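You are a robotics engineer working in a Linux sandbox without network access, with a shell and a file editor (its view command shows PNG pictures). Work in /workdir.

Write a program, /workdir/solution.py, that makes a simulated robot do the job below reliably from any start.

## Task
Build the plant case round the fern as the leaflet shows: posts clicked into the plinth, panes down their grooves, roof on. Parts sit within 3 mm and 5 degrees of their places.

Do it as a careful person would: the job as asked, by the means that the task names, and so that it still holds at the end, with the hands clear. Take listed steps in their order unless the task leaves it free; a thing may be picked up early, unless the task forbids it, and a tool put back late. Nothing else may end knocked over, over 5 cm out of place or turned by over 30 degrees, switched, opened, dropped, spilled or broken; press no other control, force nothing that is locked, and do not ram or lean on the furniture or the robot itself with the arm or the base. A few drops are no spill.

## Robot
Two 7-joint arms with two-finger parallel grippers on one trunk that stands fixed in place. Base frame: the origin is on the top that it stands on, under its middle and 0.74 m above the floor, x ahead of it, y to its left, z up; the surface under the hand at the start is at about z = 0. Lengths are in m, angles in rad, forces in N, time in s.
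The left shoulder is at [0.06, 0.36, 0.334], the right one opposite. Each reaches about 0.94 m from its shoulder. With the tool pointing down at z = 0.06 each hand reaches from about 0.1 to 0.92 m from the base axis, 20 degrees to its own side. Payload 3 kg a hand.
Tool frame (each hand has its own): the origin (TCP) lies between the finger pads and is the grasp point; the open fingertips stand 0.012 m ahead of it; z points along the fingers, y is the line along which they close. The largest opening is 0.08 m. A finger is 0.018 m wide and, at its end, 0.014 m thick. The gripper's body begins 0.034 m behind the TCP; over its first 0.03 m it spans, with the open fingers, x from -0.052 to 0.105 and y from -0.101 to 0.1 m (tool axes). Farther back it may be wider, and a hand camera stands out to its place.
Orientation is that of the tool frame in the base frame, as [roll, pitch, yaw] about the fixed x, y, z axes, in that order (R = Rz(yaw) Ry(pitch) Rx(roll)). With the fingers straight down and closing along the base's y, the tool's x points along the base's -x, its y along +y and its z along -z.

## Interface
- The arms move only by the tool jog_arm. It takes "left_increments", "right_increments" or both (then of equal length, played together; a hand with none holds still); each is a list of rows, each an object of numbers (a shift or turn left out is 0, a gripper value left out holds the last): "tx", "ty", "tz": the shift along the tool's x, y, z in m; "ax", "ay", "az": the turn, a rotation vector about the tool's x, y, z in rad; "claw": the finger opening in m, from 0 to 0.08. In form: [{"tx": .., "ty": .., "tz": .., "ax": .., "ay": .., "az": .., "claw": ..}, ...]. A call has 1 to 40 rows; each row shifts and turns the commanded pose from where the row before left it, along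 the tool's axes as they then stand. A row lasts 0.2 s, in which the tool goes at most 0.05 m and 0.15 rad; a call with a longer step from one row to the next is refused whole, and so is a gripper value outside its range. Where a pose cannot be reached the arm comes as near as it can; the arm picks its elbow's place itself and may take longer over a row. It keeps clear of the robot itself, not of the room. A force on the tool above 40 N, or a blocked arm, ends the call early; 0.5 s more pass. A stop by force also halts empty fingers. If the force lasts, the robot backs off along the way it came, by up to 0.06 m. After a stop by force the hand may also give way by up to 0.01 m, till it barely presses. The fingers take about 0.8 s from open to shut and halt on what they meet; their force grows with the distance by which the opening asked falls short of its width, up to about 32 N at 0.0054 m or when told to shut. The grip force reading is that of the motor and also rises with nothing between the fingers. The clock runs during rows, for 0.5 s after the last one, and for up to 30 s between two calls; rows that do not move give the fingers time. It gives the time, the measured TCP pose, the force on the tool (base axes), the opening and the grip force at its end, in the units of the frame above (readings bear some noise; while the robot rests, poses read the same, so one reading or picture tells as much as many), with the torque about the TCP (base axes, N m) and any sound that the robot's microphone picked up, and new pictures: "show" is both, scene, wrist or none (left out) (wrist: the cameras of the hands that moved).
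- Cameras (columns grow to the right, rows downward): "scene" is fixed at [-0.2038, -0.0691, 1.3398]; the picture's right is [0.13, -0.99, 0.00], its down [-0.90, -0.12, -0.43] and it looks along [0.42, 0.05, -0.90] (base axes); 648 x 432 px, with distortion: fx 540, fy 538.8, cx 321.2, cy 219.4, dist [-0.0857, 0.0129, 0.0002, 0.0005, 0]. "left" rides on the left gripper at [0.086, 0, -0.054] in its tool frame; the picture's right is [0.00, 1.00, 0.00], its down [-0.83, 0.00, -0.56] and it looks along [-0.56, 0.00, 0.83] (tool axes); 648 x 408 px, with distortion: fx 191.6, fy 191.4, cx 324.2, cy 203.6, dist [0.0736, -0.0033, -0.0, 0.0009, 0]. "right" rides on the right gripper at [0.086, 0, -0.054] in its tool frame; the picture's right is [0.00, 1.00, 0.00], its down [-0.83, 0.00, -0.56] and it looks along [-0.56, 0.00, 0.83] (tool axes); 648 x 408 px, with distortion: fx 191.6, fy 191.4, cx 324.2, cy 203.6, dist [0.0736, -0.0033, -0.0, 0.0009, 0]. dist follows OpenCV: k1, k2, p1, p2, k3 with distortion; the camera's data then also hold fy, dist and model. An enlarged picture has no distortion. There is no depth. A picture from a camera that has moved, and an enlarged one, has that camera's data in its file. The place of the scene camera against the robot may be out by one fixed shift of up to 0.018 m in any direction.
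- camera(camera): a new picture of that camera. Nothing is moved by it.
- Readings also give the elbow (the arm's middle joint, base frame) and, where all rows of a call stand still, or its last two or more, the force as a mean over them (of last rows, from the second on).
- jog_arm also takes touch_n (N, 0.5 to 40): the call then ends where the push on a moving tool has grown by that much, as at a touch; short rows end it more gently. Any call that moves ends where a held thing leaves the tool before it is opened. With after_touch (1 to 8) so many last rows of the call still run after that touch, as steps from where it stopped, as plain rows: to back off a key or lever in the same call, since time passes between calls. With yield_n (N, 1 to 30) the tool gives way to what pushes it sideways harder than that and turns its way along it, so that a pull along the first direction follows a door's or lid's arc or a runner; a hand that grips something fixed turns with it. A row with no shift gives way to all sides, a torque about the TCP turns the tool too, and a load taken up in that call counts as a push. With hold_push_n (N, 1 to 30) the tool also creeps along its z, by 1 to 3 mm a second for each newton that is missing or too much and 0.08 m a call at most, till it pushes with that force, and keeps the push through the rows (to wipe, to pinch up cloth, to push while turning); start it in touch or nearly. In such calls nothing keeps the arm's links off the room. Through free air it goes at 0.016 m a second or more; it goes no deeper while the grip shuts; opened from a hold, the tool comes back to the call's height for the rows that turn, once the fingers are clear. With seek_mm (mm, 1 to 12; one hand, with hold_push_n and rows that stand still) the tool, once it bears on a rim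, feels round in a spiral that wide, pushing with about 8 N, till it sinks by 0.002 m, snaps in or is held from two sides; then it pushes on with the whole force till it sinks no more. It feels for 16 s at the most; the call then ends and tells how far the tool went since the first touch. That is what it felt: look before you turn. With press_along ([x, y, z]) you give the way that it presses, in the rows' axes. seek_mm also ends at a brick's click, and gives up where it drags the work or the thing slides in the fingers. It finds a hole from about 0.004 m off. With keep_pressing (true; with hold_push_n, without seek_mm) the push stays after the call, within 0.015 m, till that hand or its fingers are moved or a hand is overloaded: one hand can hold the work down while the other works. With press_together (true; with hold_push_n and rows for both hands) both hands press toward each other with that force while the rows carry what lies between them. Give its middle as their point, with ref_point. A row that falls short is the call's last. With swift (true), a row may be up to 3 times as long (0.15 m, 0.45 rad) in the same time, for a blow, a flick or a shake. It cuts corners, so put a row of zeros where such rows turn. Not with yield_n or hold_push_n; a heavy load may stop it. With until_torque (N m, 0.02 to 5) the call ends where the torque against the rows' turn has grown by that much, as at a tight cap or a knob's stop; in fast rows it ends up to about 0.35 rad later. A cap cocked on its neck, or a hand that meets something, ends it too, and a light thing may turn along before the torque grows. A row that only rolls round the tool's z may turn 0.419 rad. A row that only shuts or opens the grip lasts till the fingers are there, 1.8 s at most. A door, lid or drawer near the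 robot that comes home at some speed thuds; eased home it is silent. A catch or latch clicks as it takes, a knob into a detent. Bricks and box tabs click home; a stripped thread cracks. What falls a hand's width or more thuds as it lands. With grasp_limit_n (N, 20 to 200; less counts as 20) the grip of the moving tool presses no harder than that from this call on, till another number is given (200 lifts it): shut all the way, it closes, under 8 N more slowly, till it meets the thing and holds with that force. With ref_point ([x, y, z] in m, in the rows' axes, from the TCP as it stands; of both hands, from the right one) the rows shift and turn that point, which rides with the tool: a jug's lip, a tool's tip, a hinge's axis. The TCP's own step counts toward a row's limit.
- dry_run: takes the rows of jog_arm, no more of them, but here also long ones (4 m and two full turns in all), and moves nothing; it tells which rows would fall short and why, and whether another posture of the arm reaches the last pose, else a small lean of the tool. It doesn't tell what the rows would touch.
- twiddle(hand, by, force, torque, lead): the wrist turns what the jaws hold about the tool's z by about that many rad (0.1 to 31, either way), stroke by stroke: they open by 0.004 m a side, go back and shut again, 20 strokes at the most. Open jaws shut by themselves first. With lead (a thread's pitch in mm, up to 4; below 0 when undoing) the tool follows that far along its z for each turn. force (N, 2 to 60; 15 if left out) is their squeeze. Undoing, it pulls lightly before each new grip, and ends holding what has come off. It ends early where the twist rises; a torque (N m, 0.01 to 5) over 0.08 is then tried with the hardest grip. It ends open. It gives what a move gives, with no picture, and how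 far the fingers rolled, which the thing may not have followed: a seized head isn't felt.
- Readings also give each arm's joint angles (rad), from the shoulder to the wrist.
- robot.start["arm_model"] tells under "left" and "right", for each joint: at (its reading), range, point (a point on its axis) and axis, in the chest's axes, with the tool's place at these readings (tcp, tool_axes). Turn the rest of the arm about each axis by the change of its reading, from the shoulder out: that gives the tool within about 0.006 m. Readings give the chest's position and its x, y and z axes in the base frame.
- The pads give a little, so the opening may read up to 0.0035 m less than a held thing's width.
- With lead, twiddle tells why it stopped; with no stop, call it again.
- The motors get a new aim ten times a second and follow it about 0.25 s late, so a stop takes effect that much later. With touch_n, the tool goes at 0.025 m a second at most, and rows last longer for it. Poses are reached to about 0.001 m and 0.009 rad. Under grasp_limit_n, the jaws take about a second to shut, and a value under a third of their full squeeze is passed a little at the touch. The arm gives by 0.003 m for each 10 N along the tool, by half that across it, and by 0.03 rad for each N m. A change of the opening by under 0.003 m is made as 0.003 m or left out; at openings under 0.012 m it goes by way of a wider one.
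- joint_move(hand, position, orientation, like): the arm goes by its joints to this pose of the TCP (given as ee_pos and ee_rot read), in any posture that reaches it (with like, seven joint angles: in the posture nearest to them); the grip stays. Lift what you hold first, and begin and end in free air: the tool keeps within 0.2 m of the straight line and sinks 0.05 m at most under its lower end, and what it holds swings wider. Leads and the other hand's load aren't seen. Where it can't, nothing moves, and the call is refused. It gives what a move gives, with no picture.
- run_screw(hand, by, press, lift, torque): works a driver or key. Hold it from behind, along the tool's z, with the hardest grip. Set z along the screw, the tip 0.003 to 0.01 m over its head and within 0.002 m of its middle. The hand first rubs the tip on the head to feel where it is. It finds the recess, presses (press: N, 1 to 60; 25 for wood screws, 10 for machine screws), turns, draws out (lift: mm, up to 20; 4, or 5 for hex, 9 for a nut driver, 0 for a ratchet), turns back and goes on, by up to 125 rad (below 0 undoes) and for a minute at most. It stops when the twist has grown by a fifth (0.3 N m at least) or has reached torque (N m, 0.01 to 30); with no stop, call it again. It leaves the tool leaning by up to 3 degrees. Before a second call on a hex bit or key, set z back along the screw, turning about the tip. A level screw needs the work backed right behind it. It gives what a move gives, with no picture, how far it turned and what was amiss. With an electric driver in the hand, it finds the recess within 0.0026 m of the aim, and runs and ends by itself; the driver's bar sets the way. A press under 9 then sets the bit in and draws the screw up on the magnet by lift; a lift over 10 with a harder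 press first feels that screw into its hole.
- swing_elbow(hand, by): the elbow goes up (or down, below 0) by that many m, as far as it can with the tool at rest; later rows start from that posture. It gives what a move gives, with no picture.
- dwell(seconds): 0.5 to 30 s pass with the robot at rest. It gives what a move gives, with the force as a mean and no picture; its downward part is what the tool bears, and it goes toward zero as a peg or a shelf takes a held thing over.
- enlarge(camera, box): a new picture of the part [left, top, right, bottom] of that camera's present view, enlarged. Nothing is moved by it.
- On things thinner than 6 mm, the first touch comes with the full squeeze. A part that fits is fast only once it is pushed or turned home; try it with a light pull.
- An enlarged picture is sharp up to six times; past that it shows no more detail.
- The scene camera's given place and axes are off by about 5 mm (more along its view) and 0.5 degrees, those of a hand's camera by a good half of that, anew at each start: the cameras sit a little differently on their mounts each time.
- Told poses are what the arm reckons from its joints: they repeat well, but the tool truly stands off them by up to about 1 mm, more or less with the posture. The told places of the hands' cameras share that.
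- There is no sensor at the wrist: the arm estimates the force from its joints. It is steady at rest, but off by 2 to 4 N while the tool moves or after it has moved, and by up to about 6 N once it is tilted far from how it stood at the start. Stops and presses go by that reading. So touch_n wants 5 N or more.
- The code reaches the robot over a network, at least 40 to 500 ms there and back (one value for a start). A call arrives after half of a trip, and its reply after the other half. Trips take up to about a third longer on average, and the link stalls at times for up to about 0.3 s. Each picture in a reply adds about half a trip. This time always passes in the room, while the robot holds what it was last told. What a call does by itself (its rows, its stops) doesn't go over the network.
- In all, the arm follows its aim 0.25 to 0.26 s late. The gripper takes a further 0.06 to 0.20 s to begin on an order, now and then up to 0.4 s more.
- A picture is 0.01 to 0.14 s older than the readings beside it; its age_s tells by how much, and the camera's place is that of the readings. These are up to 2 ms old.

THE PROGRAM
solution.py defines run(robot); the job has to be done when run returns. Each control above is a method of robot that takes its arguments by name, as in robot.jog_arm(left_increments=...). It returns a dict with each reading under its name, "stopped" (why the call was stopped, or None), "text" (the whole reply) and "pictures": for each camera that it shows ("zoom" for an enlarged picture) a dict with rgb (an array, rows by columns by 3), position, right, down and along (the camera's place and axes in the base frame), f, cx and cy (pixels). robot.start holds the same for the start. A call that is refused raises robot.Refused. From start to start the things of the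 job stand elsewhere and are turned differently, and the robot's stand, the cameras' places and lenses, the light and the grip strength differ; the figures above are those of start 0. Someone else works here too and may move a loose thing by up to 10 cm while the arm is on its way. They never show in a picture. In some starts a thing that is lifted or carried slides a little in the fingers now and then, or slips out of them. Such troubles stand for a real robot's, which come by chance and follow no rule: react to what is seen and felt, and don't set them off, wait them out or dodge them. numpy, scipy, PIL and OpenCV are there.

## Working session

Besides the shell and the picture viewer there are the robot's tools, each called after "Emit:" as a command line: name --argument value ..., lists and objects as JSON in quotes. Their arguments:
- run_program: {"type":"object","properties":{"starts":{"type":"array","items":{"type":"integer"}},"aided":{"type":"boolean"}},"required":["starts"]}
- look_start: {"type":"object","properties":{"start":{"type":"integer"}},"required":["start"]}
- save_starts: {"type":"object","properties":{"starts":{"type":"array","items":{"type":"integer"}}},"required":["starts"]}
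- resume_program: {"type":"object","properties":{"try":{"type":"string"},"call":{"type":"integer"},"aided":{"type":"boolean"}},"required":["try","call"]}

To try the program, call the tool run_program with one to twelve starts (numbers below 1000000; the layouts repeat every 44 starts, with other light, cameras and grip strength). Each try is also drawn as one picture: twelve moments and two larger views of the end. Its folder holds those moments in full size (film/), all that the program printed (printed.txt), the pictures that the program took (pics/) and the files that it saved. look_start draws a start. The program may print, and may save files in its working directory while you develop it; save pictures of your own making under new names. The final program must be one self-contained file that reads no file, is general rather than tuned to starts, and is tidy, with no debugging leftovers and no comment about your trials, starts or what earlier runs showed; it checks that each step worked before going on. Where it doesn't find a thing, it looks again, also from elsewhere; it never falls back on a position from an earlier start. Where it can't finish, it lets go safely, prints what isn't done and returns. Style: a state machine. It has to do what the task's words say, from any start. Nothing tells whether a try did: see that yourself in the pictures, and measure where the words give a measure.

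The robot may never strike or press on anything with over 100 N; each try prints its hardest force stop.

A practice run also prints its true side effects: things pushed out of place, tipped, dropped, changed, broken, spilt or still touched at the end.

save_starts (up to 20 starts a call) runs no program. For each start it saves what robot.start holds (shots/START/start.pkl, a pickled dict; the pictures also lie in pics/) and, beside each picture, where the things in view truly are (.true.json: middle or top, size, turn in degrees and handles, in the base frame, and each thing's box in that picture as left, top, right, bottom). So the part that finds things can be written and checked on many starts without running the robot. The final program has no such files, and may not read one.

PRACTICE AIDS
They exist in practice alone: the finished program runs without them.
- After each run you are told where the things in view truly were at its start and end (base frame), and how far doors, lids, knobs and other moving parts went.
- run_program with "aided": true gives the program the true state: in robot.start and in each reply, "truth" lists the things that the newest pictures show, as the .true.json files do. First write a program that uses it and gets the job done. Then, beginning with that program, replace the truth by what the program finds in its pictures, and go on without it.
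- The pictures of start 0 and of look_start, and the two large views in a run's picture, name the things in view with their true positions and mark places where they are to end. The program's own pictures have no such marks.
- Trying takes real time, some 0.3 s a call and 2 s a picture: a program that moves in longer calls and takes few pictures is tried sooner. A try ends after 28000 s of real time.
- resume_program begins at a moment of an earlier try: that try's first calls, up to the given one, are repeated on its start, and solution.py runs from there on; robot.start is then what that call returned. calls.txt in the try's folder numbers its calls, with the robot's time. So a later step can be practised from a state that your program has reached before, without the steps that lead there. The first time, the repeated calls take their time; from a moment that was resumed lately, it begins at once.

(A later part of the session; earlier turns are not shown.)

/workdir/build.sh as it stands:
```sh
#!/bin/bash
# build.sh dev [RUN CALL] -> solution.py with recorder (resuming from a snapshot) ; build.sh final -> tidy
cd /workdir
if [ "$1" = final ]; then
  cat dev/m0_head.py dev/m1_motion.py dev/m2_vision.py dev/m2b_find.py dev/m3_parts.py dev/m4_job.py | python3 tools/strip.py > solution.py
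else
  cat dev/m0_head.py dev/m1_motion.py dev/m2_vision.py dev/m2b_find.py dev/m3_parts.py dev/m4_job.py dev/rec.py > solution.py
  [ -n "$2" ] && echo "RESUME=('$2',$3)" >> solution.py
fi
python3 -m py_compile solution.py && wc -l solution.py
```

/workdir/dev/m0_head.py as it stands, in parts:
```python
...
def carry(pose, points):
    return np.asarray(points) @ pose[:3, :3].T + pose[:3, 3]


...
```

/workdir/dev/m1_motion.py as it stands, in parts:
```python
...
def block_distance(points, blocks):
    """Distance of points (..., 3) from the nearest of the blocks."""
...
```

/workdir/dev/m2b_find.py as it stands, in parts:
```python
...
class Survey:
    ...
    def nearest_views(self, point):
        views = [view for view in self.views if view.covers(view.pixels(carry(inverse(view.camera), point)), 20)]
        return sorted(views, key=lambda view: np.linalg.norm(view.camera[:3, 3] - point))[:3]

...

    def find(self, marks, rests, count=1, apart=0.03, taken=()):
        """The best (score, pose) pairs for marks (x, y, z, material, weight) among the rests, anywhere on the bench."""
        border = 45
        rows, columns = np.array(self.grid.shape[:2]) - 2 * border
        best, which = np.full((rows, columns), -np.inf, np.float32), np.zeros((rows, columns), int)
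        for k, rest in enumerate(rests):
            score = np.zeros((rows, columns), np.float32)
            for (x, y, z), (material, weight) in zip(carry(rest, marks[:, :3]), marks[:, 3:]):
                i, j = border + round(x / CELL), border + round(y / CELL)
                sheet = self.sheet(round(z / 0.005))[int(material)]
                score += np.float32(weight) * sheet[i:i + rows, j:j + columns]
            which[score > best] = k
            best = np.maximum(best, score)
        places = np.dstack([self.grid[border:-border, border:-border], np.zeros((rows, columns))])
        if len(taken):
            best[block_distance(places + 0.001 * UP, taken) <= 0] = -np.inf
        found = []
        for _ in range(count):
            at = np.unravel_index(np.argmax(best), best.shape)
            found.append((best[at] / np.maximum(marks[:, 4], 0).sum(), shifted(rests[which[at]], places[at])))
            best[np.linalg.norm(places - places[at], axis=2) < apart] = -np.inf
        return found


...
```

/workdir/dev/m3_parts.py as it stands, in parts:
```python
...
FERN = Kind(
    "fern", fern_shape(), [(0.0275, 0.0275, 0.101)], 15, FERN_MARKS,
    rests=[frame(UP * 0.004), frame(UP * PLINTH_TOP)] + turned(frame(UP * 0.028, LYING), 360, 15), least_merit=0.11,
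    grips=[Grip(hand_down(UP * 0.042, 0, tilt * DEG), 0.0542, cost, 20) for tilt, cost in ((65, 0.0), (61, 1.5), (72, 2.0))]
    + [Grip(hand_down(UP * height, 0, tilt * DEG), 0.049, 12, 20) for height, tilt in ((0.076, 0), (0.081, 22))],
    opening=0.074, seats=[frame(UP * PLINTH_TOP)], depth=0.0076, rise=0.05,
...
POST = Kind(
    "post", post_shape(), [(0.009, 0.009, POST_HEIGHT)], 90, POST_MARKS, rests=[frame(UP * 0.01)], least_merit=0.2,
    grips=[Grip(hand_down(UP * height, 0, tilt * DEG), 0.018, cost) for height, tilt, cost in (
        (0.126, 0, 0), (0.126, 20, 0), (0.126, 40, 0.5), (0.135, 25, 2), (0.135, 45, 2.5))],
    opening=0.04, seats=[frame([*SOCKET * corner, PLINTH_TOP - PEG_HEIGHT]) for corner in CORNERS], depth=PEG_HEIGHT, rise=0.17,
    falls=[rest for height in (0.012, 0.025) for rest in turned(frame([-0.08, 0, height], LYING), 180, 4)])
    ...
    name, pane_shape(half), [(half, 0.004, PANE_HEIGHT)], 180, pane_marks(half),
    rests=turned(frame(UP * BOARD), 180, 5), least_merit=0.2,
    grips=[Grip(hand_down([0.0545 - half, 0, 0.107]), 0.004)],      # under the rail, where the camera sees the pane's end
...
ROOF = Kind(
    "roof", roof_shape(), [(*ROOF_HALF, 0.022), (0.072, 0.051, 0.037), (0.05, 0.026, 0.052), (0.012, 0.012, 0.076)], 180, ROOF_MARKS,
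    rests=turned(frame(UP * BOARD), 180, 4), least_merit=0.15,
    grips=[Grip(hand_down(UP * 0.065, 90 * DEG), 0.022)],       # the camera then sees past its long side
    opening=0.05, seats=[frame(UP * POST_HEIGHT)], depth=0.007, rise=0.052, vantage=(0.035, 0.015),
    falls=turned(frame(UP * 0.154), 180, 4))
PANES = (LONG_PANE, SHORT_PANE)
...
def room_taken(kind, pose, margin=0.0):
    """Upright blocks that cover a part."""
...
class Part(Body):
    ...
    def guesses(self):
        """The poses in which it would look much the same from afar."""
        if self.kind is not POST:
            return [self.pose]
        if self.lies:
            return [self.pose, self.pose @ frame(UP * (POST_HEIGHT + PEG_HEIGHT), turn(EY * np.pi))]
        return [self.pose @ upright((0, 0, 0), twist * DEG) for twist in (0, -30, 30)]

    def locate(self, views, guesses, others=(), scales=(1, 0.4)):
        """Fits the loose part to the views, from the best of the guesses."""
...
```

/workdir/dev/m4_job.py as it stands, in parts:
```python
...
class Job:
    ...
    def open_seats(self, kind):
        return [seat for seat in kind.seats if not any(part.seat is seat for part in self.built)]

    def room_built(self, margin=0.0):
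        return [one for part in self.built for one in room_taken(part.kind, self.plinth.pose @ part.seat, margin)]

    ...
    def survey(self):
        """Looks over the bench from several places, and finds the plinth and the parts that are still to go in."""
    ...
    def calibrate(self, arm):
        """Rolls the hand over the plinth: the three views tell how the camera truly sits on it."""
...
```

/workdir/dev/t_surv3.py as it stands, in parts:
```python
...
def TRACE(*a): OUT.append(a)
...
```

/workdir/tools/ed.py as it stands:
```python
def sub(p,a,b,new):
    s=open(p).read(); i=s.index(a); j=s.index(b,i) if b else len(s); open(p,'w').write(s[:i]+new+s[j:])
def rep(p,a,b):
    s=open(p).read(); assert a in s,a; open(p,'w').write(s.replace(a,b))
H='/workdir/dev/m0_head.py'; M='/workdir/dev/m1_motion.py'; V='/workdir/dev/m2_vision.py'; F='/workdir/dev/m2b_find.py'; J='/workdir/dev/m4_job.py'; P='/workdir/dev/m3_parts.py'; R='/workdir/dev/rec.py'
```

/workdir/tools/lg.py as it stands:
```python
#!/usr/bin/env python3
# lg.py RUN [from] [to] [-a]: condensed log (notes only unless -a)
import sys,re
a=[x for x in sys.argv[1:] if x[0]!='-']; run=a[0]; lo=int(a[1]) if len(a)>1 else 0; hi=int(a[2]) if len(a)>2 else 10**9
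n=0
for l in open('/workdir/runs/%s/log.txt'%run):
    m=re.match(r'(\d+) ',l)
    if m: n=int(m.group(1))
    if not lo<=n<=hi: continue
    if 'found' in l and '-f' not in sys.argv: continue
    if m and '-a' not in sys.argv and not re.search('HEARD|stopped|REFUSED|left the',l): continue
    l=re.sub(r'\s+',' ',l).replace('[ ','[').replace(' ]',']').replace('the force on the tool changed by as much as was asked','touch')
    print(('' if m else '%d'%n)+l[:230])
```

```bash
        while state:
            try:
                state = state()
            except (Trouble, self.robot.Refused) as trouble:
                print("%s: %s" % (state.__name__, trouble))
                self.troubles += 1
                state = self.recover if self.troubles < MOST_TROUBLES else self.give_up

    # ------------------------------------------------------------ helpers

    def call(self, name, **arguments):
        reply = getattr(self.robot, name)(**arguments)
        self.reply = {**self.reply, **reply}
        if reply.get("heard"):
            self.heard.append(reply["heard"])
        return reply

    def again(self, why, state):
        """Goes back to a state that needs no new look round, unless that has been done too often."""
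        if self.troubles + 1 >= MOST_TROUBLES:
            raise Trouble(why)
        print(why)
        self.troubles += 1
        return state

    def other(self, arm):
        return self.arms[arm is self.arms[0]]

    def open_seats(self, kind):
        return [seat for seat in kind.seats if not any(part.seat is seat for part in self.built)]

    def room_built(self, margin=0.0):
        return [one for part in self.built for one in room_taken(part.kind, self.plinth.pose @ part.seat, margin)]

    def obstacles(self, without=None):
        if self.plinth is None:
            return self.room + UNKNOWN
        blocks = self.room + [block(self.plinth.pose, PLINTH_HALF, PLINTH_TOP)] + self.room_built()
        for part in self.loose:
            if part is not without:
                blocks += room_taken(part.kind, part.pose)
                if part.kind in (POST, *PANES) and not part.lies:
                    blocks.append(blocks[-1][:5] + [0.018, 0.0, 0.037])      # its rack
        return blocks

    def go(self, arm, posture, blocks):
        """One arm works at a time; the other waits high up."""
        idle = self.other(arm)
        if np.abs(idle.posture - PARKED).max() > 0.15:
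            idle.travel(PARKED, blocks)
        arm.travel(posture, blocks)

    def look(self, arm, points=None):
        """A new picture from the hand's camera, enlarged to show the points."""
        if points is not None:
            eye = self.eyes[arm]
            pixels = eye.pixels(carry(inverse(arm.pose @ inverse(eye.tool) @ eye.camera), points))
            low, high = np.clip(pixels.min(0), 0, eye.size), np.clip(pixels.max(0), 0, eye.size)
            share = max(1 / 6, ((high - low + 16) / eye.size).max())
            if share < 0.85:
                corner = np.clip((low + high - share * eye.size) / 2, 0, (1 - share) * eye.size)
                box = np.r_[corner, corner + share * eye.size].astype(int).tolist()
                return View(self.call("enlarge", camera=arm.hand, box=box)["pictures"]["zoom"], arm)
        return View(self.call("camera", camera=arm.hand)["pictures"][arm.hand], arm)

    def case(self, spread, pose=None):
        """The plinth with what is built on it, as one body that stands level."""
        shape = plinth_shape()
        for part in self.built:
            shape.add(part.shape, part.seat, edges=part.kind is POST)
        pose = self.plinth.pose if pose is None else pose
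        return Body(shape, upright(pose[:3, 3], yaw_of(pose)), doubt(spread, 0.0005, 0.15, spread * 500))

    def case_corners(self):
        top = POST_HEIGHT if len(self.built) > 1 else PLINTH_TOP
        return carry(self.plinth.pose, [(*np.multiply(PLINTH_HALF, corner), z) for corner in CORNERS for z in (0, top)])

    def holds(self):
        if self.part is None or not self.part.held:
            return False
        return max(0.4 * self.grip.width, self.grip.width - 0.008) < self.arm.opening < self.grip.width + 0.007

    # ------------------------------------------------------------ looking round

    def begin(self):
        for arm in self.arms:
            arm.move(frame([0.43, arm.pose[1, 3], 0.38], arm.aim[:3, :3]), 0.04)
        return self.survey

    def survey(self):
        """Looks over the bench from several places, and finds the plinth and the parts that are still to go in."""
        views, blocks = [], self.room + UNKNOWN
        for arm in self.arms:
            if arm is self.arm and self.holds():
                continue
            for (x, y, z), tilt in STATIONS:
                elsewhere = self.random.uniform(-1, 1, 3) * [0.04, 0.06, 0.01] * bool(self.troubles)
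                place = [x, y if arm.hand == "left" else -y, z] + elsewhere
                ways = [[hand_down(place, yaw * DEG, tilt * DEG)] for yaw in (0, -20, 20)]
                self.go(arm, arm.choose(ways, blocks, np.array([0, 1, 1]))[1], blocks)
                views.append(self.look(arm))
        survey = Survey(views)
        if self.plinth is None:
            self.find_room(survey)
        self.find_case(survey)
        if self.holds():
            return self.carry_over
        if len(self.calibrated) < len(self.arms):
            self.find_parts(survey)
            for arm in self.arms[::-1]:
                if arm not in self.calibrated:
                    self.calibrate(arm)
            survey = Survey(views)
        self.find_parts(survey)
        return self.approach

    def find_room(self, survey):
        nearby = [block(frame(), (0.44, 1), 1)] + [block(frame([0, y, 0]), (1, 0.4), 1) for y in (-0.6, 0.6)]
        score, pose = survey.find(LEAFLET_MARKS, [frame()], taken=nearby)[0]
        self.room = leaflet_blocks(*pose[:2, 3], LEAFLET_HALF + 0.08) if score > 0.6 else leaflet_blocks(0.49, 0, 0.3)
        roof = survey.find(ROOF.marks, ROOF.rests)[0][1]
        self.room.append(block(frame([0.65, max(0.55, roof[1, 3] + 0.23), 0]), (0.05, 0.07), 0.6, radius=0.085))    # the plant's corner

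    def find_case(self, survey):
        """Finds the plinth by its own marks and those of what stands on it."""
        standing = [part for part in self.built if part.kind in (FERN, POST)]
        marks = np.vstack([PLINTH_MARKS] + [np.c_[carry(part.seat, part.kind.marks[:, :3]), part.kind.marks[:, 3:] * [1, 0.3]]
                                            for part in standing])
        if self.plinth is None:
            poses = [survey.find(marks, turned(frame(), 180, 3))[0][1]]
        else:
            rests = [upright((0, 0, 0), yaw_of(self.plinth.pose) + twist * DEG) for twist in range(-60, 61, 3)]
            poses = [self.plinth.pose, survey.find(marks, rests)[0][1]]
        cases = [self.case(0.003, pose) for pose in poses]
        for case in cases:
            Fit(survey.nearest_views(case.pose[:3, 3]), [case]).run()
            TRACE('case', case, survey.score(marks, case.pose))
        case = max(cases, key=lambda case: case.support)
        if case.support < 0.15:
            raise Trouble("the plinth is not to be seen")
        self.plinth = Body(plinth_shape(), case.pose)

    def find_parts(self, survey):
        """Colours tell where a part may be, and its edges whether it is there. Fallen parts are sought last."""
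        self.built = [part for part in self.built
                      if part.kind is not FERN or survey.score(FERN.marks, self.plinth.pose @ part.seat) > 0.25]
        self.loose, taken = [], self.room_built() + self.room[:1]
        for fallen, kind in product((False, True), (ROOF, POST, LONG_PANE, SHORT_PANE, FERN)):
            missing = len(self.open_seats(kind)) - sum(part.kind is kind for part in self.loose)
            rests, ranked = kind.falls if fallen else kind.rests, []
            for score, pose in survey.find(kind.marks, rests, missing + 2, taken=taken) if missing and rests else ():
                part = Part(kind, pose)
                if score > 0.4:
                    part.locate(survey.nearest_views(part.middle), part.guesses(), scales=(0.8,))
                    TRACE('found', score, part)
                ranked.append((score * part.support, part))
            for merit, part in sorted(ranked, key=lambda pair: -pair[0]):
                inside = block_distance(carry(part.pose, kind.balls), taken) < 0.004
                if missing and merit > kind.least_merit and (kind is ROOF or inside.mean() < 0.1):
                    self.loose.append(part)
                    taken = taken + room_taken(kind, part.pose, 0.004)
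                    missing -= 1

    def calibrate(self, arm):
        """Rolls the hand over the plinth: the three views tell how the camera truly sits on it."""
        above = self.plinth.pose[:3, 3] + UP * 0.15
        ways = [[hand_down(above, (middle + roll) * DEG) for roll in (110, 0, -110)] for middle in range(-60, 61, 30)]
        self.go(arm, arm.choose(ways, self.obstacles())[1], self.obstacles())
        views = [self.look(arm, self.case_corners())]
        for _ in range(2):
            arm.move(arm.aim @ upright((0, 0, 0), -110 * DEG))
            views.append(self.look(arm, self.case_corners()))
        for spread in (0.005, 0.002):
            case = self.case(spread, self.plinth.pose * [[1], [1], [0], [1]])
            arm.mount = arm.mount @ Fit(views, [case], mount_doubt=MOUNT_UNKNOWN * spread / 0.005).run().mount_change
            self.plinth.pose = case.pose
        TRACE('calibrated', arm.hand, case, arm.mount)
        if case.support < 0.3:
            arm.mount = np.eye(4)
            raise Trouble("the plinth is not where it was seen")
        self.calibrated.append(arm)

    # ------------------------------------------------------------ taking a part

    def plan(self, kind, parts, grips, targets, rise):
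        """The cheapest arm, part, grip and way with which one of the parts gets to one of the targets on the plinth."""
        targets = [self.plinth.pose @ target for target in targets]
        for tries in (16, 64):
            least, best = np.inf, None
            for grip, arm in product(grips, self.arms):
                if grip.cost < least:
                    way = best_way(arm, kind, grip.pose, targets, self.obstacles(parts[0]), rise, near=HOME, tries=tries)
                    cost = grip.cost + way.cost
                    for part in parts:
                        if cost < least:
                            way = best_way(arm, kind, grip.pose, [part.pose], self.obstacles(part), tries=tries)
                            if cost + way.cost < least:
                                least, best = cost + way.cost, (arm, part, grip, way)
            if best:
                TRACE('plan', kind.name, best[0].hand, least, best[2].pose)
                return best
        return None

    def approach(self):
        """Brings the hand up to the next part; one that lies, or is astray on the plinth, comes first."""
        kind = next((kind for kind in KINDS if self.open_seats(kind)), None)
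        if kind is None:
            return self.finish
        parts = [part for part in self.loose if part.kind is kind]
        parts = [part for part in parts if part.lies or np.linalg.norm((part.pose - self.plinth.pose)[:2, 3]) < 0.125] or parts
        if not parts:
            raise Trouble("no %s is to be seen" % kind.name)
        plan = self.plan(kind, parts, kind.grips, self.open_seats(kind), kind.rise)
        self.seating = plan is not None
        plan = plan or self.plan(kind, parts, kind.spare_grips, kind.asides, LIFT)
        if plan is None:
            raise Trouble("no arm can take the %s" % kind.name)
        self.arm, self.part, self.grip, way = plan
        self.part.pose = way.pose
        self.arm.grip(kind.opening)
        self.go(self.arm, way.posture, self.obstacles())
        return self.sight

    def sight(self):
        """Measures the part from close by, till the hand stands right before it."""
        arm, part, kind = self.arm, self.part, self.part.kind
        others = [other for other in self.loose if other is not part]
        aslant = self.look_aslant() if kind in PANES else []
        for attempt in range(4):
            views = aslant + [self.look(arm, carry(part.pose, kind.corners * [1.2, 1.2, 1]))]
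            part.locate(views, [part.pose] if attempt else part.guesses(), others)
            TRACE('sight', part)
            if part.support < 0.25:
                raise Trouble("the %s is not where it was seen" % kind.name)
            tool = part.pose @ self.grip.pose
            distance, angle = gap(arm.pose, standoff(tool))
            if angle > 45 * DEG or arm.room_along([standoff(tool), tool], self.obstacles(part)) < TIGHT:
                return self.again("the %s has to be taken in another way" % kind.name, self.approach)
            if not arm.move(standoff(tool), touch_n=10):
                raise Trouble("the hand met something before the %s" % kind.name)
            if distance < 0.006 and angle < 6 * DEG:
                break
        return self.take

    def look_aslant(self):
        """A view from beside a pane, which from above shows only its edge."""
        arm, start = self.arm, self.arm.aim
        goals = [start @ frame([0, side * 0.05, -0.02]) for side in (-1, 1)]
        rooms = [arm.room_along([goal], self.obstacles()) for goal in goals]
        if max(rooms) < 0:
            return []
        arm.move(goals[np.argmax(rooms)])
        view = self.look(arm, carry(self.part.pose, self.part.kind.corners * [1.2, 1.2, 1]))
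        arm.move(start)
        return [view]

    def take(self):
        """Closes the fingers on the part and lifts it, unless it stands in a seat already."""
        arm, part, kind = self.arm, self.part, self.part.kind
        tool = part.pose @ self.grip.pose
        if not any(arm.move(tool, 0.01, touch_n=8) for _ in range(2)):
            raise Trouble("the hand met something at the %s" % kind.name)
        if abs(arm.grip(0.0, self.grip.squeeze) - self.grip.width) > min(0.003, 0.6 * self.grip.width):
            raise Trouble("the fingers did not close on the %s" % kind.name)
        self.loose.remove(part)
        part.origin, part.pose, part.held, self.misses = part.pose, inverse(self.grip.pose), True, 0
        arm.load = np.c_[carry(part.pose, kind.balls), np.full(len(kind.balls), BALL)]
        for part.seat in self.open_seats(kind):
            if kind is POST and gap(self.over_seat(0), part.origin)[0] < 0.005:
                return self.click
        if not arm.lift(LIFT, 0.0125) or not self.holds():
            raise Trouble("the %s did not come up" % kind.name)
        return self.carry_over

    def put_down(self, poses, extra=None):
        """Sets the held part down at the best of the poses, and lets go of it."""
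        arm, part = self.arm, self.part
        way = best_way(arm, part.kind, inverse(part.pose), poses, self.obstacles(), LIFT, extra, tries=48)
        if np.isinf(way.cost):
            raise Trouble("there is no place to put the %s down" % part.kind.name)
        self.go(arm, way.posture, self.obstacles())
        arm.lift(0.02 - LIFT, 0.005, touch_n=10)
        arm.lift((way.pose - arm.pose @ part.pose)[2, 3] - 0.012, 0.004, touch_n=5)
        self.let_go()
        self.loose.append(part)

    def lay_aside(self):
        """Lays the part on the plinth in such a way that it can be taken anew with a better grip."""
        kind = self.part.kind
        poses = [self.plinth.pose @ aside for aside in kind.asides]
        self.put_down(poses, [min(best_way(arm, kind, kind.grips[0].pose, [pose], self.obstacles(), near=HOME).cost
                                  for arm in self.arms) for pose in poses])
        return self.approach

    # ------------------------------------------------------------ seating a part

    def carry_over(self):
        """Carries the part to above a seat, and sees how it now sits in the hand. The far seats come first."""
        if not self.seating:
            return self.lay_aside
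        arm, part, kind, seats = self.arm, self.part, self.part.kind, self.open_seats(self.part.kind)
        poses = [self.plinth.pose @ seat for seat in seats]
        nearness = [-3 * np.linalg.norm(pose[:2, 3] - arm.chain.points[0, :2]) for pose in poses]
        way = best_way(arm, kind, inverse(part.pose), poses, self.obstacles(), kind.rise, nearness, tries=48)
        if np.isinf(way.cost):
            raise Trouble("the %s cannot be brought to a seat" % kind.name)
        part.seat = seats[way.index]
        self.go(arm, way.posture, self.obstacles())
        self.measure_both(0.003, closely=False)
        return self.line_up

    def measure_both(self, spread, closely=True):
        """Measures the case and the held part in the same pictures."""
        arm, part, kind = self.arm, self.part, self.part.kind
        if not self.holds():
            raise Trouble("the %s is no longer in the hand" % kind.name)
        views = [self.look(arm, np.vstack([self.case_corners(), carry(arm.pose @ part.pose, kind.corners)]))]
        if kind is not FERN:
            part.locate_in_hand(views[0], self.grip.pose)
        if closely and kind not in (FERN, ROOF):
            ends = [(side * kind.size[0], 0, 0) for side in (-1, 1)]
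            ends = np.array([carry(pose, ends) for pose in (self.over_seat(kind.depth), arm.pose @ part.pose)])
            near = ends[:, np.argmax(ends[0] @ arm.pose[:3, 0])]
            views.append(self.look(arm, np.vstack([near + 0.015 * way for way in np.vstack([np.eye(3), -np.eye(3)])])))
        for scale in (1, 0.4):
            case = self.case(spread * scale)
            part.doubt = HELD_DOUBT * scale * (0.01 if kind is FERN else 0.6)
            FIT(Fit(views, [case, part]).run())
            self.plinth.pose = case.pose
        arm.load[:, :3] = carry(part.pose, kind.balls)
        TRACE('both', case, part)
        if case.support < 0.3:
            raise Trouble("the case is not where it was seen")

    def over_seat(self, height):
        """The pose of the held part at this height over its seat."""
        seat = shifted(self.plinth.pose @ self.part.seat, UP * height)
        return nearest_turn(self.part.kind, seat, self.arm.pose @ self.part.pose)

    def height(self):
        """How far the held part is from sitting home."""
        return (self.arm.pose @ self.part.pose - self.over_seat(0))[2, 3]

    def vantage(self):
        """The pose near the seat's mouth in which the held part is measured against it."""
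        back, above = self.part.kind.vantage
        return shifted(self.over_seat(self.part.kind.depth + above), -back * unit(self.arm.pose[:3, 0] * [1, 1, 0]))

    def line_up(self):
        """Brings the part near its seat's mouth, by sight."""
        arm, part = self.arm, self.part
        for _ in range(4):
            if arm.room_along([self.vantage() @ inverse(part.pose)], self.obstacles(), NO_LOAD) < TIGHT:
                raise Trouble("there is no room to line the %s up" % part.kind.name)
            arm.steer(part.pose, self.vantage())
            self.measure_both(0.001)
            distance, angle = gap(arm.pose @ part.pose, self.vantage())
            if distance < 0.003 and angle < 1.2 * DEG:
                break
        return self.enter

    def enter(self):
        """Feels whether the part goes into its seat's mouth; after a miss it is tried a little to one side."""
        arm, part, kind = self.arm, self.part, self.part.kind
        ahead = unit(arm.pose[:3, 0] * [1, 1, 0])
        aside = 0.001 * np.array(FEELS[self.misses % len(FEELS)]) @ [ahead, np.cross(UP, ahead)]
        target = shifted(self.over_seat(kind.depth + HOVER), aside)
        arm.steer(part.pose, target)
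        arm.settle(part.pose, target)
        TRACE('hover', part, (arm.pose @ part.pose - target)[:3, 3] * 1000)
        self.heard.clear()
        arm.lift(max(kind.depth - 0.01, -0.004) - self.height(), 0.002, touch_n=6)
        TRACE('entered', kind.depth - self.height())
        if kind in PANES and self.holds():
            part.locate_in_hand(self.look(arm, carry(arm.pose @ part.pose, kind.corners)), self.grip.pose)
            TRACE('in mouth', part)
            if gap(arm.pose @ part.pose, self.over_seat(0))[1] > 2.5 * DEG:
                return self.back_out
        return self.lower if self.height() < kind.depth - 0.0035 or not self.holds() else self.back_out

    def lower(self):
        """Lets the part down till it bears on its seat. Rubbing on the way may pass for a touch, so it pushes on."""
        arm, kind = self.arm, self.part.kind
        for _ in range(4):
            if self.height() > 0.008 and self.holds():
                arm.lift(0.005 - self.height(), 0.005, touch_n=12)
        for _ in range(2):
            if self.height() > 0.002 and self.holds():
                arm.lift(-min(self.height(), 0.01) - 0.004, 0.002, touch_n=7)
        TRACE('lowered', self.height())
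        if not self.holds() or (kind in PANES and self.height() < 0.03):
            return self.release
        if self.height() > min(kind.depth / 2, 0.006):
            return self.back_out
        return self.click if kind is POST else self.release

    def back_out(self):
        """Draws the part out of the seat's mouth for a new try. The fern hides its own foot, so it is soon let go and looked at."""
        kind = self.part.kind
        self.misses += 1
        if kind is FERN and self.misses > 2:
            return self.release
        self.arm.lift(kind.depth + kind.vantage[1] + 0.003 - self.height(), 0.01)
        if self.misses % 6 == 0:
            raise Trouble("the %s does not go in" % kind.name)
        return self.line_up

    def click(self):
        """Presses the post till it snaps in; if nothing is heard, a light pull tells whether it is fast."""
        for force in (18, 26, 32):
            self.arm.lift(-0.016, 0.002, touch_n=force)
            if "snap" in " ".join(self.heard):
                return self.release
        self.arm.lift(0.002)
        return self.back_out if self.arm.lift(0.008, 0.001, touch_n=6) else self.release

    def let_go(self):
        arm, part = self.arm, self.part
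        part.pose, part.held, arm.load = arm.pose @ part.pose, False, NO_LOAD
        arm.grip(part.kind.opening)
        arm.move(standoff(arm.aim), 0.02)

    def release(self):
        self.let_go()
        return self.check

    def check(self):
        """Looks whether the part sits in its seat."""
        arm, part, kind = self.arm, self.part, self.part.kind
        part.pose = nearest_turn(kind, self.plinth.pose @ part.seat, part.pose)
        views = [self.look(arm, np.vstack([self.case_corners(), carry(part.pose, kind.corners)])),
                 self.look(arm, carry(part.pose, kind.corners))]
        for scale in (1, 0.4):
            case = self.case(0.002 * scale)
            part.doubt = scale * doubt(0.001, 0.002, 1 if kind in (FERN, ROOF) else 0.4, 0 if kind is FERN else 0.7)
            FIT(Fit(views, [case, part]).run())
            self.plinth.pose = case.pose
        seat = nearest_turn(kind, case.pose @ part.seat, part.pose)
        distance, angle = gap(part.pose, seat)
        TRACE('check', case, part, inverse(seat) @ part.pose)
        self.part = None
        if part.support < 0.3:
            raise Trouble("the %s is not to be seen in its seat" % kind.name)
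        if kind is POST or (distance < 0.003 and angle < 2.5 * DEG):
            self.built.append(part)
            return self.approach
        self.loose.append(part)
        return self.again("the %s does not sit well" % kind.name, self.approach)

    # ------------------------------------------------------------ trouble and the end

    def get_clear(self):
        """Opens an empty hand, and draws the hand up as far as there is room."""
        arm, part = self.arm, self.part
        if not self.holds():
            self.part, arm.load = None, NO_LOAD
            arm.grip(max(arm.opening, part.kind.opening if part else 0))
        heights = [height for height in (0.34 - arm.pose[2, 3], 0.1, 0.05) if 0 < height <= 0.34 - arm.pose[2, 3]]
        room = min(0.0, arm.room_along([arm.pose], self.obstacles(part), NO_LOAD)) + TIGHT
        for height in heights:
            if arm.room_along([shifted(arm.pose, UP * height)], self.obstacles(part), NO_LOAD) > room:
                arm.lift(height, 0.02)
                break

    def recover(self):
        if self.arm:
            self.get_clear()
        return self.survey

    def give_up(self):
        """Puts a held part back where it was taken from, and draws the hands away."""
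        print("not done:", ", ".join(kind.name for kind in KINDS for _ in self.open_seats(kind)))
        if self.arm:
            with suppress(Trouble, self.robot.Refused):
                self.get_clear()
                if self.holds():
                    self.put_down([self.part.origin])
            with suppress(Trouble, self.robot.Refused):
                if self.holds():
                    self.arm.lift(-self.arm.pose[2, 3], 0.01, touch_n=8)
                    self.let_go()
                self.arm.travel(PARKED, self.obstacles())

    def finish(self):
        self.arm.travel(PARKED, self.obstacles())
        print("the case is built")


def run(robot):
    Job(robot).run()
E
python3 - <<'E'
exec(open('/workdir/tools/ed.py').read())
rep(H,"from dataclasses import dataclass\n","from contextlib import suppress\nfrom dataclasses import dataclass\n")
rep(J,"case = self.case(spread, self.plinth.pose * [[1], [1], [0], [1]])","case = self.case(spread)")
rep(J,"        self.plinth = Body(plinth_shape(), case.pose)\n","        self.plinth = Body(plinth_shape(), upright(case.pose[:3, 3] * [1, 1, 0], yaw_of(case.pose)))\n")
E
./build.sh dev
cat > dev/t_surv3.py <<'E'
exec(open('/workdir/dev/t_surv.py').read())
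from types import SimpleNamespace as NS
exec(open('/workdir/dev/m4_job.py').read())
OUT=[]
def TRACE(*a): OUT.append(a)
def FIT(f): return f
def seat_of(kind,seat): return min(kind.seats,key=lambda s:np.abs(s-seat).sum())
for arg in sys.argv[1:]:
  if arg[0]=='-': continue
  run,_,only=arg.partition(':')
  for gi,g in enumerate(surveys(run)):
    if only and str(gi) not in only: continue
    th=things(g); S=Survey(g); t=time.time(); st=g[0].state; OUT.clear()
    j=Job.__new__(Job); j.plinth=None; j.built=[]; j.loose=[]
    j.find_room(S) if len(g)==6 else setattr(j,'room',leaflet_blocks(.49,0,.3))
    if gi and st['plinth'] is not None:
        j.plinth=Body(plinth_shape(),st['plinth'])
        for n,s in st['built']: p=Part(KIND[n],s); p.seat=seat_of(KIND[n],s); j.built.append(p)
    nb=len(j.built); j.find_case(S); tp=th['slate plinth'][0]
    print(run,gi,'built',nb,'case',['%.2f/%.2f d%.0f'%(a[2],a[1].support,1000*np.linalg.norm(a[1].pose[:2,3]-tp['centre'][:2])) for a in OUT],'fern %.2f'%S.score(FERN.marks,j.plinth.pose@FERN.seats[0]),end=' '); OUT.clear()
    if len(g)<6: print(); continue
    j.find_parts(S)
    print('missing',[k.name for k in KINDS for _ in range(len(j.open_seats(k))-sum(p.kind is k for p in j.loose))],'%.0fs'%(time.time()-t))
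    for a in OUT:
        p=a[2]; l=label(p,th); ok=p in j.loose
        if ok!=l.startswith('TRUE') or p.lies or '-v' in sys.argv or a[1]*p.support<p.kind.least_merit*1.3 and ok or not ok and a[1]*p.support>p.kind.least_merit*.8: print('    ',p.kind.name,'lies' if p.lies else '','%.2f/%.2f'%(a[1],p.support),l,'ACCEPTED' if ok else 'rejected',p.middle)
    sys.stdout.flush()
E
(python3 dev/t_surv3.py 020_start4 020_start0 020_start1 020_start20 020_start24 > /tmp/a.txt 2>&1 &  python3 dev/t_surv3.py 020_start28 020_start33 020_start37 020_start41 020_start16 017_start41 > /tmp/b.txt 2>&1; wait); cat /tmp/a.txt /tmp/b.txt
```

```text
1718 solution.py
020_start4 0 built 0 case ['0.76/0.38 d1'] fern 0.00 missing [] 10s
     short pane  0.70/0.25 false near corner post 37 rejected [0.26 0.47 0.07]
     short pane  0.54/0.41 TRUE d3 ACCEPTED [ 0.38 -0.22  0.07]
     fern lies 0.42/0.16 false near potted button fern 38 rejected [ 0.21 -0.21  0.03]
020_start4 1 built 0 case ['0.75/0.39 d2', '0.75/0.39 d2'] fern 0.00 missing ['long pane', 'short pane'] 9s
     long pane  0.48/0.46 TRUE d4 ACCEPTED [ 0.45 -0.24  0.07]
     long pane  0.45/0.38 TRUE d3 rejected [ 0.4  -0.25  0.07]
     short pane  0.73/0.34 false near corner post 36 rejected [0.26 0.47 0.07]
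     short pane  0.64/0.35 false near corner post 39 rejected [0.27 0.4  0.07]
     short pane  0.53/0.38 TRUE d4 ACCEPTED [ 0.35 -0.26  0.07]
     fern lies 0.46/0.17 false near potted button fern 39 rejected [ 0.17 -0.29  0.03]
     fern lies 0.41/0.19 false near potted button fern 32 rejected [ 0.17 -0.26  0.03]
020_start4 2 built 0 case ['0.78/0.37 d2', '0.78/0.37 d2'] fern 0.00 missing ['short pane'] 7s
     long pane  0.60/0.43 TRUE d3 ACCEPTED [ 0.45 -0.24  0.07]
     short pane  0.70/0.29 false near corner post 35 rejected [0.26 0.47 0.07]
     short pane  0.65/0.34 TRUE d3 ACCEPTED [ 0.35 -0.27  0.07]
     fern lies 0.45/0.19 false near potted button fern 41 rejected [ 0.18 -0.28  0.03]
020_start0 0 built 0 case ['0.85/0.41 d1'] fern 0.00 missing [] 8s
     long pane  0.52/0.32 false near short pane 11 rejected [ 0.33 -0.39  0.07]
     short pane  0.53/0.35 false near long pane 18 rejected [ 0.49 -0.39  0.07]
     short pane  0.47/0.40 false near long pane 22 rejected [ 0.49 -0.35  0.07]
     fern lies 0.40/0.19 false near potted button fern 34 rejected [ 0.31 -0.25  0.03]
020_start0 1 built 0 case ['0.85/0.38 d1', '0.85/0.38 d1'] fern 0.00 missing [] 9s
     long pane  0.56/0.38 false near short pane 19 rejected [ 0.32 -0.39  0.07]
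020_start0 2 built 0 case ['0.85/0.39 d2', '0.85/0.39 d2'] fern 0.00 missing [] 9s
     long pane  0.53/0.35 false near short pane 19 rejected [ 0.32 -0.39  0.07]
     short pane  0.50/0.32 false near corner post 31 rejected [0.24 0.17 0.07]
     fern  0.63/0.21 TRUE d8 ACCEPTED [ 0.31 -0.24  0.05]
     fern lies 0.40/0.23 false near potted button fern 37 rejected [ 0.31 -0.26  0.03]
020_start1 0 built 0 case ['0.87/0.45 d2'] fern 0.00 missing [] 9s
     long pane  0.52/0.40 false near short pane 20 rejected [ 0.32 -0.31  0.07]
     fern lies 0.74/0.51 TRUE d2 ACCEPTED [ 0.14 -0.2   0.03]
     fern  0.56/0.17 false near potted button fern 31 rejected [ 0.16 -0.21  0.05]
     fern lies 0.49/0.19 false near potted button fern 33 rejected [ 0.15 -0.23  0.02]
020_start1 1 built 7 case ['0.60/0.44 d1', '0.60/0.44 d1'] fern 0.41 
020_start1 2 built 7 case ['0.59/0.42 d1', '0.59/0.42 d1'] fern 0.38 
020_start20 0 built 0 case ['0.86/0.42 d1'] fern 0.00 missing [] 8s
020_start20 1 built 6 case ['0.53/0.35 d0', '0.53/0.35 d1'] fern -0.04 missing ['long pane', 'short pane'] 7s
     long pane  0.67/0.26 false near corner post 50 rejected [ 0.37 -0.05  0.07]
     long pane  0.63/0.29 false near long pane 14 rejected [ 0.27 -0.03  0.08]
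     long pane  0.61/0.26 false near corner post 55 rejected [ 0.23 -0.13  0.08]
     short pane  0.63/0.39 TRUE d7 ACCEPTED [ 0.38 -0.37  0.08]
     short pane  0.54/0.34 TRUE d10 rejected [ 0.33 -0.37  0.07]
     fern lies 0.64/0.19 false near potted button fern 24 ACCEPTED [ 0.31 -0.17  0.03]
     fern lies 0.45/0.11 false near potted button fern 32 rejected [ 0.31 -0.18  0.03]
020_start24 0 built 0 case ['0.76/0.32 d1'] fern 0.00 missing [] 8s
     fern lies 0.50/0.16 false near potted button fern 24 rejected [ 0.05 -0.17  0.03]
020_start24 1 built 2 case ['0.72/0.36 d1', '0.71/0.36 d1'] fern 0.54 missing [] 10s
     post  0.57/0.37 TRUE d2 rejected [0.42 0.05 0.08]
     long pane  0.50/0.36 false near short pane 20 rejected [ 0.27 -0.3   0.07]
     post lies 0.86/0.33 TRUE d9 ACCEPTED [0.42 0.21 0.01]
     post lies 0.68/0.27 false near corner post 52 rejected [0.47 0.19 0.01]
     post lies 0.61/0.15 false near corner post 27 rejected [0.43 0.23 0.01]
020_start24 2 built 3 case ['0.70/0.36 d1', '0.70/0.35 d1'] fern 0.56 missing [] 9s
     post  0.49/0.40 TRUE d2 rejected [0.42 0.05 0.08]
     post  0.48/0.33 TRUE d6 rejected [0.3  0.03 0.08]
     post lies 0.85/0.33 TRUE d8 ACCEPTED [0.42 0.21 0.01]
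     post lies 0.68/0.12 false near corner post 54 rejected [0.47 0.19 0.01]
     post lies 0.60/0.09 false near corner post 33 rejected [0.43 0.23 0.01]
020_start28 0 built 0 case ['0.82/0.41 d2'] fern 0.00 missing [] 8s
     long pane  0.49/0.35 false near short pane 20 rejected [ 0.32 -0.29  0.07]
     short pane  0.62/0.26 false near corner post 29 rejected [0.26 0.41 0.07]
020_start28 1 built 5 case ['0.68/0.45 d1', '0.68/0.45 d1'] fern 0.54 
020_start28 2 built 5 case ['0.67/0.42 d1', '0.68/0.42 d1'] fern 0.52 
020_start33 0 built 0 case ['0.82/0.43 d2'] fern 0.00 missing [] 8s
     long pane  0.55/0.32 false near short pane 21 rejected [ 0.33 -0.4   0.07]
     fern lies 0.79/0.55 TRUE d2 ACCEPTED [ 0.13 -0.13  0.03]
     fern lies 0.52/0.16 TRUE d3 rejected [ 0.13 -0.12  0.03]
020_start33 1 built 0 case ['0.83/0.45 d2', '0.83/0.45 d2'] fern 0.00 missing [] 8s
     long pane  0.52/0.39 false near short pane 21 rejected [ 0.33 -0.4   0.07]
     short pane  0.51/0.41 false near corner post 38 rejected [0.26 0.17 0.07]
     fern lies 0.78/0.55 TRUE d2 ACCEPTED [ 0.12 -0.13  0.03]
     fern lies 0.57/0.18 TRUE d3 rejected [ 0.12 -0.13  0.03]
020_start33 2 built 0 case ['0.82/0.38 d3', '0.82/0.38 d3'] fern 0.00 missing [] 9s
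     long pane  0.53/0.37 false near short pane 19 rejected [ 0.38 -0.36  0.07]
     short pane  0.59/0.30 false near long pane 21 rejected [ 0.48 -0.36  0.07]
     fern lies 0.79/0.54 TRUE d2 ACCEPTED [ 0.11 -0.13  0.03]
     fern lies 0.54/0.15 TRUE d5 rejected [ 0.11 -0.13  0.03]
020_start37 0 built 0 case ['0.78/0.40 d1'] fern 0.00 missing [] 9s
     fern lies 0.40/0.18 false near potted button fern 40 rejected [ 0.24 -0.25  0.03]
020_start37 1 built 5 case ['0.71/0.50 d1', '0.71/0.50 d1'] fern 0.55 
020_start37 2 built 5 case ['0.70/0.48 d1', '0.70/0.48 d1'] fern 0.56 
020_start41 0 built 0 case ['0.90/0.47 d1'] fern 0.00 missing [] 9s
     long pane  0.56/0.33 false near short pane 13 rejected [ 0.33 -0.39  0.07]
     short pane  0.48/0.38 false near long pane 20 rejected [ 0.49 -0.4   0.07]
     short pane  0.46/0.38 false near corner post 32 rejected [0.26 0.19 0.07]
020_start41 1 built 8 case ['0.49/0.45 d0', '0.48/0.45 d0'] fern 0.29 
020_start41 2 built 8 case ['0.54/0.46 d1', '0.54/0.46 d1'] fern 0.36 
020_start16 0 built 0 case ['0.82/0.42 d1'] fern 0.01 missing [] 9s
     long pane  0.51/0.34 false near short pane 21 rejected [ 0.32 -0.4   0.07]
     fern lies 0.72/0.34 TRUE d5 ACCEPTED [ 0.29 -0.16  0.03]
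     fern lies 0.44/0.13 false near potted button fern 13 rejected [ 0.29 -0.16  0.03]
017_start41 0 built 0 case ['0.90/0.47 d1'] fern 0.00 missing [] 7s
     long pane  0.54/0.30 false near short pane 13 rejected [ 0.32 -0.39  0.07]
     short pane  0.49/0.37 false near long pane 20 rejected [ 0.49 -0.4   0.07]
     short pane  0.47/0.36 false near corner post 32 rejected [0.26 0.19 0.07]
017_start41 1 built 0 case ['0.88/0.47 d1', '0.88/0.47 d1'] fern 0.00 missing [] 8s
     long pane  0.54/0.39 false near short pane 21 rejected [ 0.33 -0.4   0.07]
     fern lies 0.46/0.19 false near potted button fern 39 rejected [ 0.22 -0.37  0.03]
017_start41 2 built 0 case ['0.90/0.43 d1', '0.90/0.43 d1'] fern 0.00 missing [] 9s
     long pane  0.56/0.35 false near short pane 21 rejected [ 0.32 -0.4   0.07]
     short pane  0.64/0.31 false near long pane 21 rejected [ 0.48 -0.35  0.07]
     fern lies 0.41/0.18 false near potted button fern 39 rejected [ 0.23 -0.36  0.03]
017_start41 3 built 0 case ['0.92/0.45 d1', '0.92/0.45 d1'] fern 0.00 missing [] 9s
     short pane  0.53/0.38 false near long pane 20 rejected [ 0.49 -0.35  0.07]
     fern lies 0.43/0.20 false near potted button fern 40 rejected [ 0.23 -0.36  0.03]
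```

```bash
cd /workdir; cat > /tmp/e3.py <<'E'
exec(open('/workdir/tools/ed.py').read())
sub(J,"    def find_parts(self, survey):","    def calibrate(self, arm):",'''    def missing(self, kind):
        return len(self.open_seats(kind)) - sum(part.kind is kind for part in self.loose)

    def find_parts(self, survey):
        """Colours tell where a part may be, and its edges whether it is there. Fallen parts are sought last."""
        self.built = [part for part in self.built
                      if part.kind is not FERN or survey.score(FERN.marks, self.plinth.pose @ part.seat) > 0.15]
        self.loose, taken = [], self.room_built(0.004) + self.room[:1]
        for fallen, kinds in product((False, True), ([ROOF], [POST], PANES, [FERN])):
            ranked = []
            for kind in filter(self.missing, kinds):
                count = self.missing(kind) + 2 * len(kinds)
                for score, pose in survey.find(kind.marks, kind.falls if fallen else kind.rests, count, taken):
                    if score > 0.4:
                        part = Part(kind, pose)
                        part.locate(survey.nearest_views(part.middle), part.guesses(), scales=(0.8,))
                        TRACE('found', score, part)
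                        ranked.append((score * part.support, part))
            for merit, part in sorted(ranked, key=lambda pair: -pair[0]):
                overlap = (block_distance(carry(part.pose, part.kind.balls), taken) < 0.004).mean()
                if self.missing(part.kind) and merit > part.kind.least_merit and (part.kind is ROOF or overlap < 0.1):
                    self.loose.append(part)
                    taken = taken + room_taken(part.kind, part.pose, 0.004)

''')
rep(F,"def find(self, marks, rests, count=1, apart=0.03, taken=()):","def find(self, marks, rests, count=1, taken=()):")
rep(F,"axis=2) < apart] = -np.inf","axis=2) < 0.03] = -np.inf")
rep(F,"        found = []\n        for _ in range(count):","        found = []\n        for _ in range(count if rests else 0):")
rep(P,"180, 5), least_merit=0.2","180, 5), least_merit=0.15")
rep(P,"least_merit=0.11","least_merit=0.09")
E
python3 /tmp/e3.py; (python3 dev/t_surv3.py 020_start4 020_start20 020_start24 > /tmp/a.txt 2>&1 &  python3 dev/t_surv3.py 020_start28:0 020_start33:1  020_start41:0 017_start41:23 > /tmp/b.txt 2>&1; wait); cat /tmp/a.txt /tmp/b.txt | grep -v "false.*rejected"; ls runs/020_start16/s*.pkl runs/020_start37/s*.pkl; ./build.sh dev 020_start16 147
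```

```text
020_start4 0 built 0 case ['0.76/0.38 d1'] fern 0.00 missing [] 9s
020_start4 1 built 0 case ['0.75/0.39 d2', '0.75/0.39 d2'] fern 0.00 missing [] 8s
     long pane  0.45/0.38 TRUE d3 ACCEPTED [ 0.4  -0.25  0.07]
020_start4 2 built 0 case ['0.78/0.37 d2', '0.78/0.37 d2'] fern 0.00 missing ['short pane'] 9s
020_start20 0 built 0 case ['0.86/0.42 d1'] fern 0.00 missing [] 8s
020_start20 1 built 6 case ['0.53/0.35 d0', '0.53/0.35 d1'] fern -0.04 missing ['long pane'] 7s
     short pane  0.54/0.34 TRUE d10 ACCEPTED [ 0.33 -0.37  0.07]
     fern lies 0.64/0.19 false near potted button fern 24 ACCEPTED [ 0.31 -0.17  0.03]
020_start24 0 built 0 case ['0.76/0.32 d1'] fern 0.00 missing [] 8s
020_start24 1 built 2 case ['0.72/0.36 d1', '0.71/0.36 d1'] fern 0.54 missing [] 9s
     post lies 0.86/0.33 TRUE d9 ACCEPTED [0.42 0.21 0.01]
020_start24 2 built 3 case ['0.70/0.36 d1', '0.70/0.35 d1'] fern 0.56 missing [] 8s
     post lies 0.85/0.33 TRUE d8 ACCEPTED [0.42 0.21 0.01]
020_start28 0 built 0 case ['0.82/0.41 d2'] fern 0.00 missing [] 9s
020_start33 1 built 0 case ['0.83/0.45 d2', '0.83/0.45 d2'] fern 0.00 missing [] 8s
     fern lies 0.78/0.55 TRUE d2 ACCEPTED [ 0.12 -0.13  0.03]
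     fern lies 0.57/0.18 TRUE d3 rejected [ 0.12 -0.13  0.03]
020_start41 0 built 0 case ['0.90/0.47 d1'] fern 0.00 missing [] 8s
017_start41 2 built 0 case ['0.90/0.43 d1', '0.90/0.43 d1'] fern 0.00 missing [] 9s
017_start41 3 built 0 case ['0.92/0.45 d1', '0.92/0.45 d1'] fern 0.00 missing [] 8s
runs/020_start16/s031.pkl
runs/020_start16/s051.pkl
runs/020_start16/s075.pkl
runs/020_start16/s101.pkl
runs/020_start16/s122.pkl
runs/020_start16/s147.pkl
runs/020_start16/s216.pkl
runs/020_start16/s251.pkl
runs/020_start16/s278.pkl
runs/020_start16/s302.pkl
runs/020_start16/s324.pkl
runs/020_start16/start.pkl
runs/020_start37/s031.pkl
runs/020_start37/s053.pkl
runs/020_start37/s078.pkl
runs/020_start37/s115.pkl
runs/020_start37/s140.pkl
runs/020_start37/s165.pkl
runs/020_start37/start.pkl
1722 solution.py
```

```bash
cd /workdir; grep -n "^ *16[3-7]" runs/020_start37/calls.txt | cut -c1-150; python3 tools/lg.py 020_start37 163 167 -a | cut -c1-120; ./build.sh dev 020_start37 165
```

```text
163:163 233.4 s jog_arm
164:164 233.4 s enlarge
165:165 233.5 s enlarge
166:166 236.8 s joint_move
167:167 237.8 s jog_arm
163 release jog right t 233.4 [0.3044, 0.0592, 0.2124] [-3.136, -0.424, -2.927] F [-1.5, -0.1, 1.3] o 0.0399 {'e': '0.5 
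164 check enlarge {'camera': 'right', 'box': [73, 179, 437, 408]} 
165 check enlarge {'camera': 'right', 'box': [276, 193, 385, 262]} 
165 # check <case [396.3 15.7 -0.5] rot [-0.11 0.09 11.8] sup 0.42/74> <post [305.6 58.3 6.1] rot [-0.16 0.25 12.02] sup
165 truth slate plinth [0.397, 0.018, 0.015] yaw 12.0 tilt 0 mine-true [-0.7 -2.3 -0.5] yaw 11.8 tilt 0.1 
165 truth corner post [0.306, 0.06, 0.082] yaw -78.0 tilt 0 mine-true [-0.1 -1.4 -0.9] yaw 12.0 tilt 0.3 
165 # plan long pane right 2.1611 [0. 0. 123.] rot [180. 0. 180.] 
166 approach joi right t 236.8 [0.4891, -0.3274, 0.2022] [-3.141, 0.0, 1.572] F [-2.9, 1.5, 0.2] o 0.0399 {'e': '0.1 -0.
167 approach jog right t 237.8 [0.4892, -0.3273, 0.2018] [-3.141, -0.002, 1.572] F [-3.4, 1.3, 0.7] o 0.0299 {'e': '0.2 
1722 solution.py
```

Emit:
resume_program --try "020_start37" --call 165 --aided true

```text
start 37: the program ran to its end; ended at 291 s after 34 calls; force stops 0; side effects: none; picture: runs/021_start37/film.png
truly, at the start (base frame, m): slate plinth middle [0.397, 0.018, 0.015], turned 12.0 degrees; potted button fern middle [0.243, -0.222, 0.06], turned 120.0 degrees; long pane middle [0.489, -0.325, 0.075], turned -90.0 degrees; short pane middle [0.324, -0.325, 0.075], turned -90.0 degrees; short pane middle [0.379, -0.325, 0.075], turned -90.0 degrees; long pane middle [0.434, -0.325, 0.075], turned -90.0 degrees; hipped roof middle [0.452, 0.303, 0.047], turned 175.0 degrees; corner post middle [0.263, 0.402, 0.087], turned -91.0 degrees; corner post middle [0.262, 0.332, 0.087], turned -91.0 degrees; corner post middle [0.26, 0.262, 0.087], turned -91.0 degrees; corner post middle [0.259, 0.192, 0.087], turned -91.0 degrees; case leaflet middle [0.641, -0.006, 0.133],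 turned -90.0 degrees; potted snake plant middle [0.652, 0.535, 0.289], turned 90.0 degrees; right case parts board middle [0.37, -0.325, 0.019], turned -90.0 degrees; left case parts board middle [0.366, 0.295, 0.014], turned -91.0 degrees; yellow cloth middle [0.447, 0.598, 0.025], its own corners [[0.515, 0.663, 0.001], [0.461, 0.578, 0.001], [0.366, 0.466, 0.001], [0.409, 0.691, 0.004]], 25% lying open
truly, at the end (base frame, m): slate plinth middle [0.397, 0.018, 0.015], turned 12.0 degrees; potted button fern middle [0.397, 0.018, 0.073], turned 131.0 degrees; long pane middle [0.489, -0.325, 0.075], turned -90.0 degrees; short pane middle [0.324, -0.325, 0.075], turned -90.0 degrees; short pane middle [0.379, -0.325, 0.075], turned -90.0 degrees; long pane middle [0.434, -0.325, 0.075], turned -90.0 degrees; hipped roof middle [0.452, 0.303, 0.047], turned 175.0 degrees; corner post middle [0.331, -0.057, 0.082], turned -78.0 degrees; corner post middle [0.306, 0.06, 0.082], turned -78.0 degrees; corner post middle [0.463, 0.093, 0.082], turned -75.0 degrees; corner post middle [0.487, -0.024, 0.082], turned 12.0 degrees
approach: no arm can take the long pane
approach: no arm can take the long pane
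approach: no arm can take the long pane
not done: long pane, long pane, short pane, short pane, roof
t 290.9 calls 199 cpu 16
```

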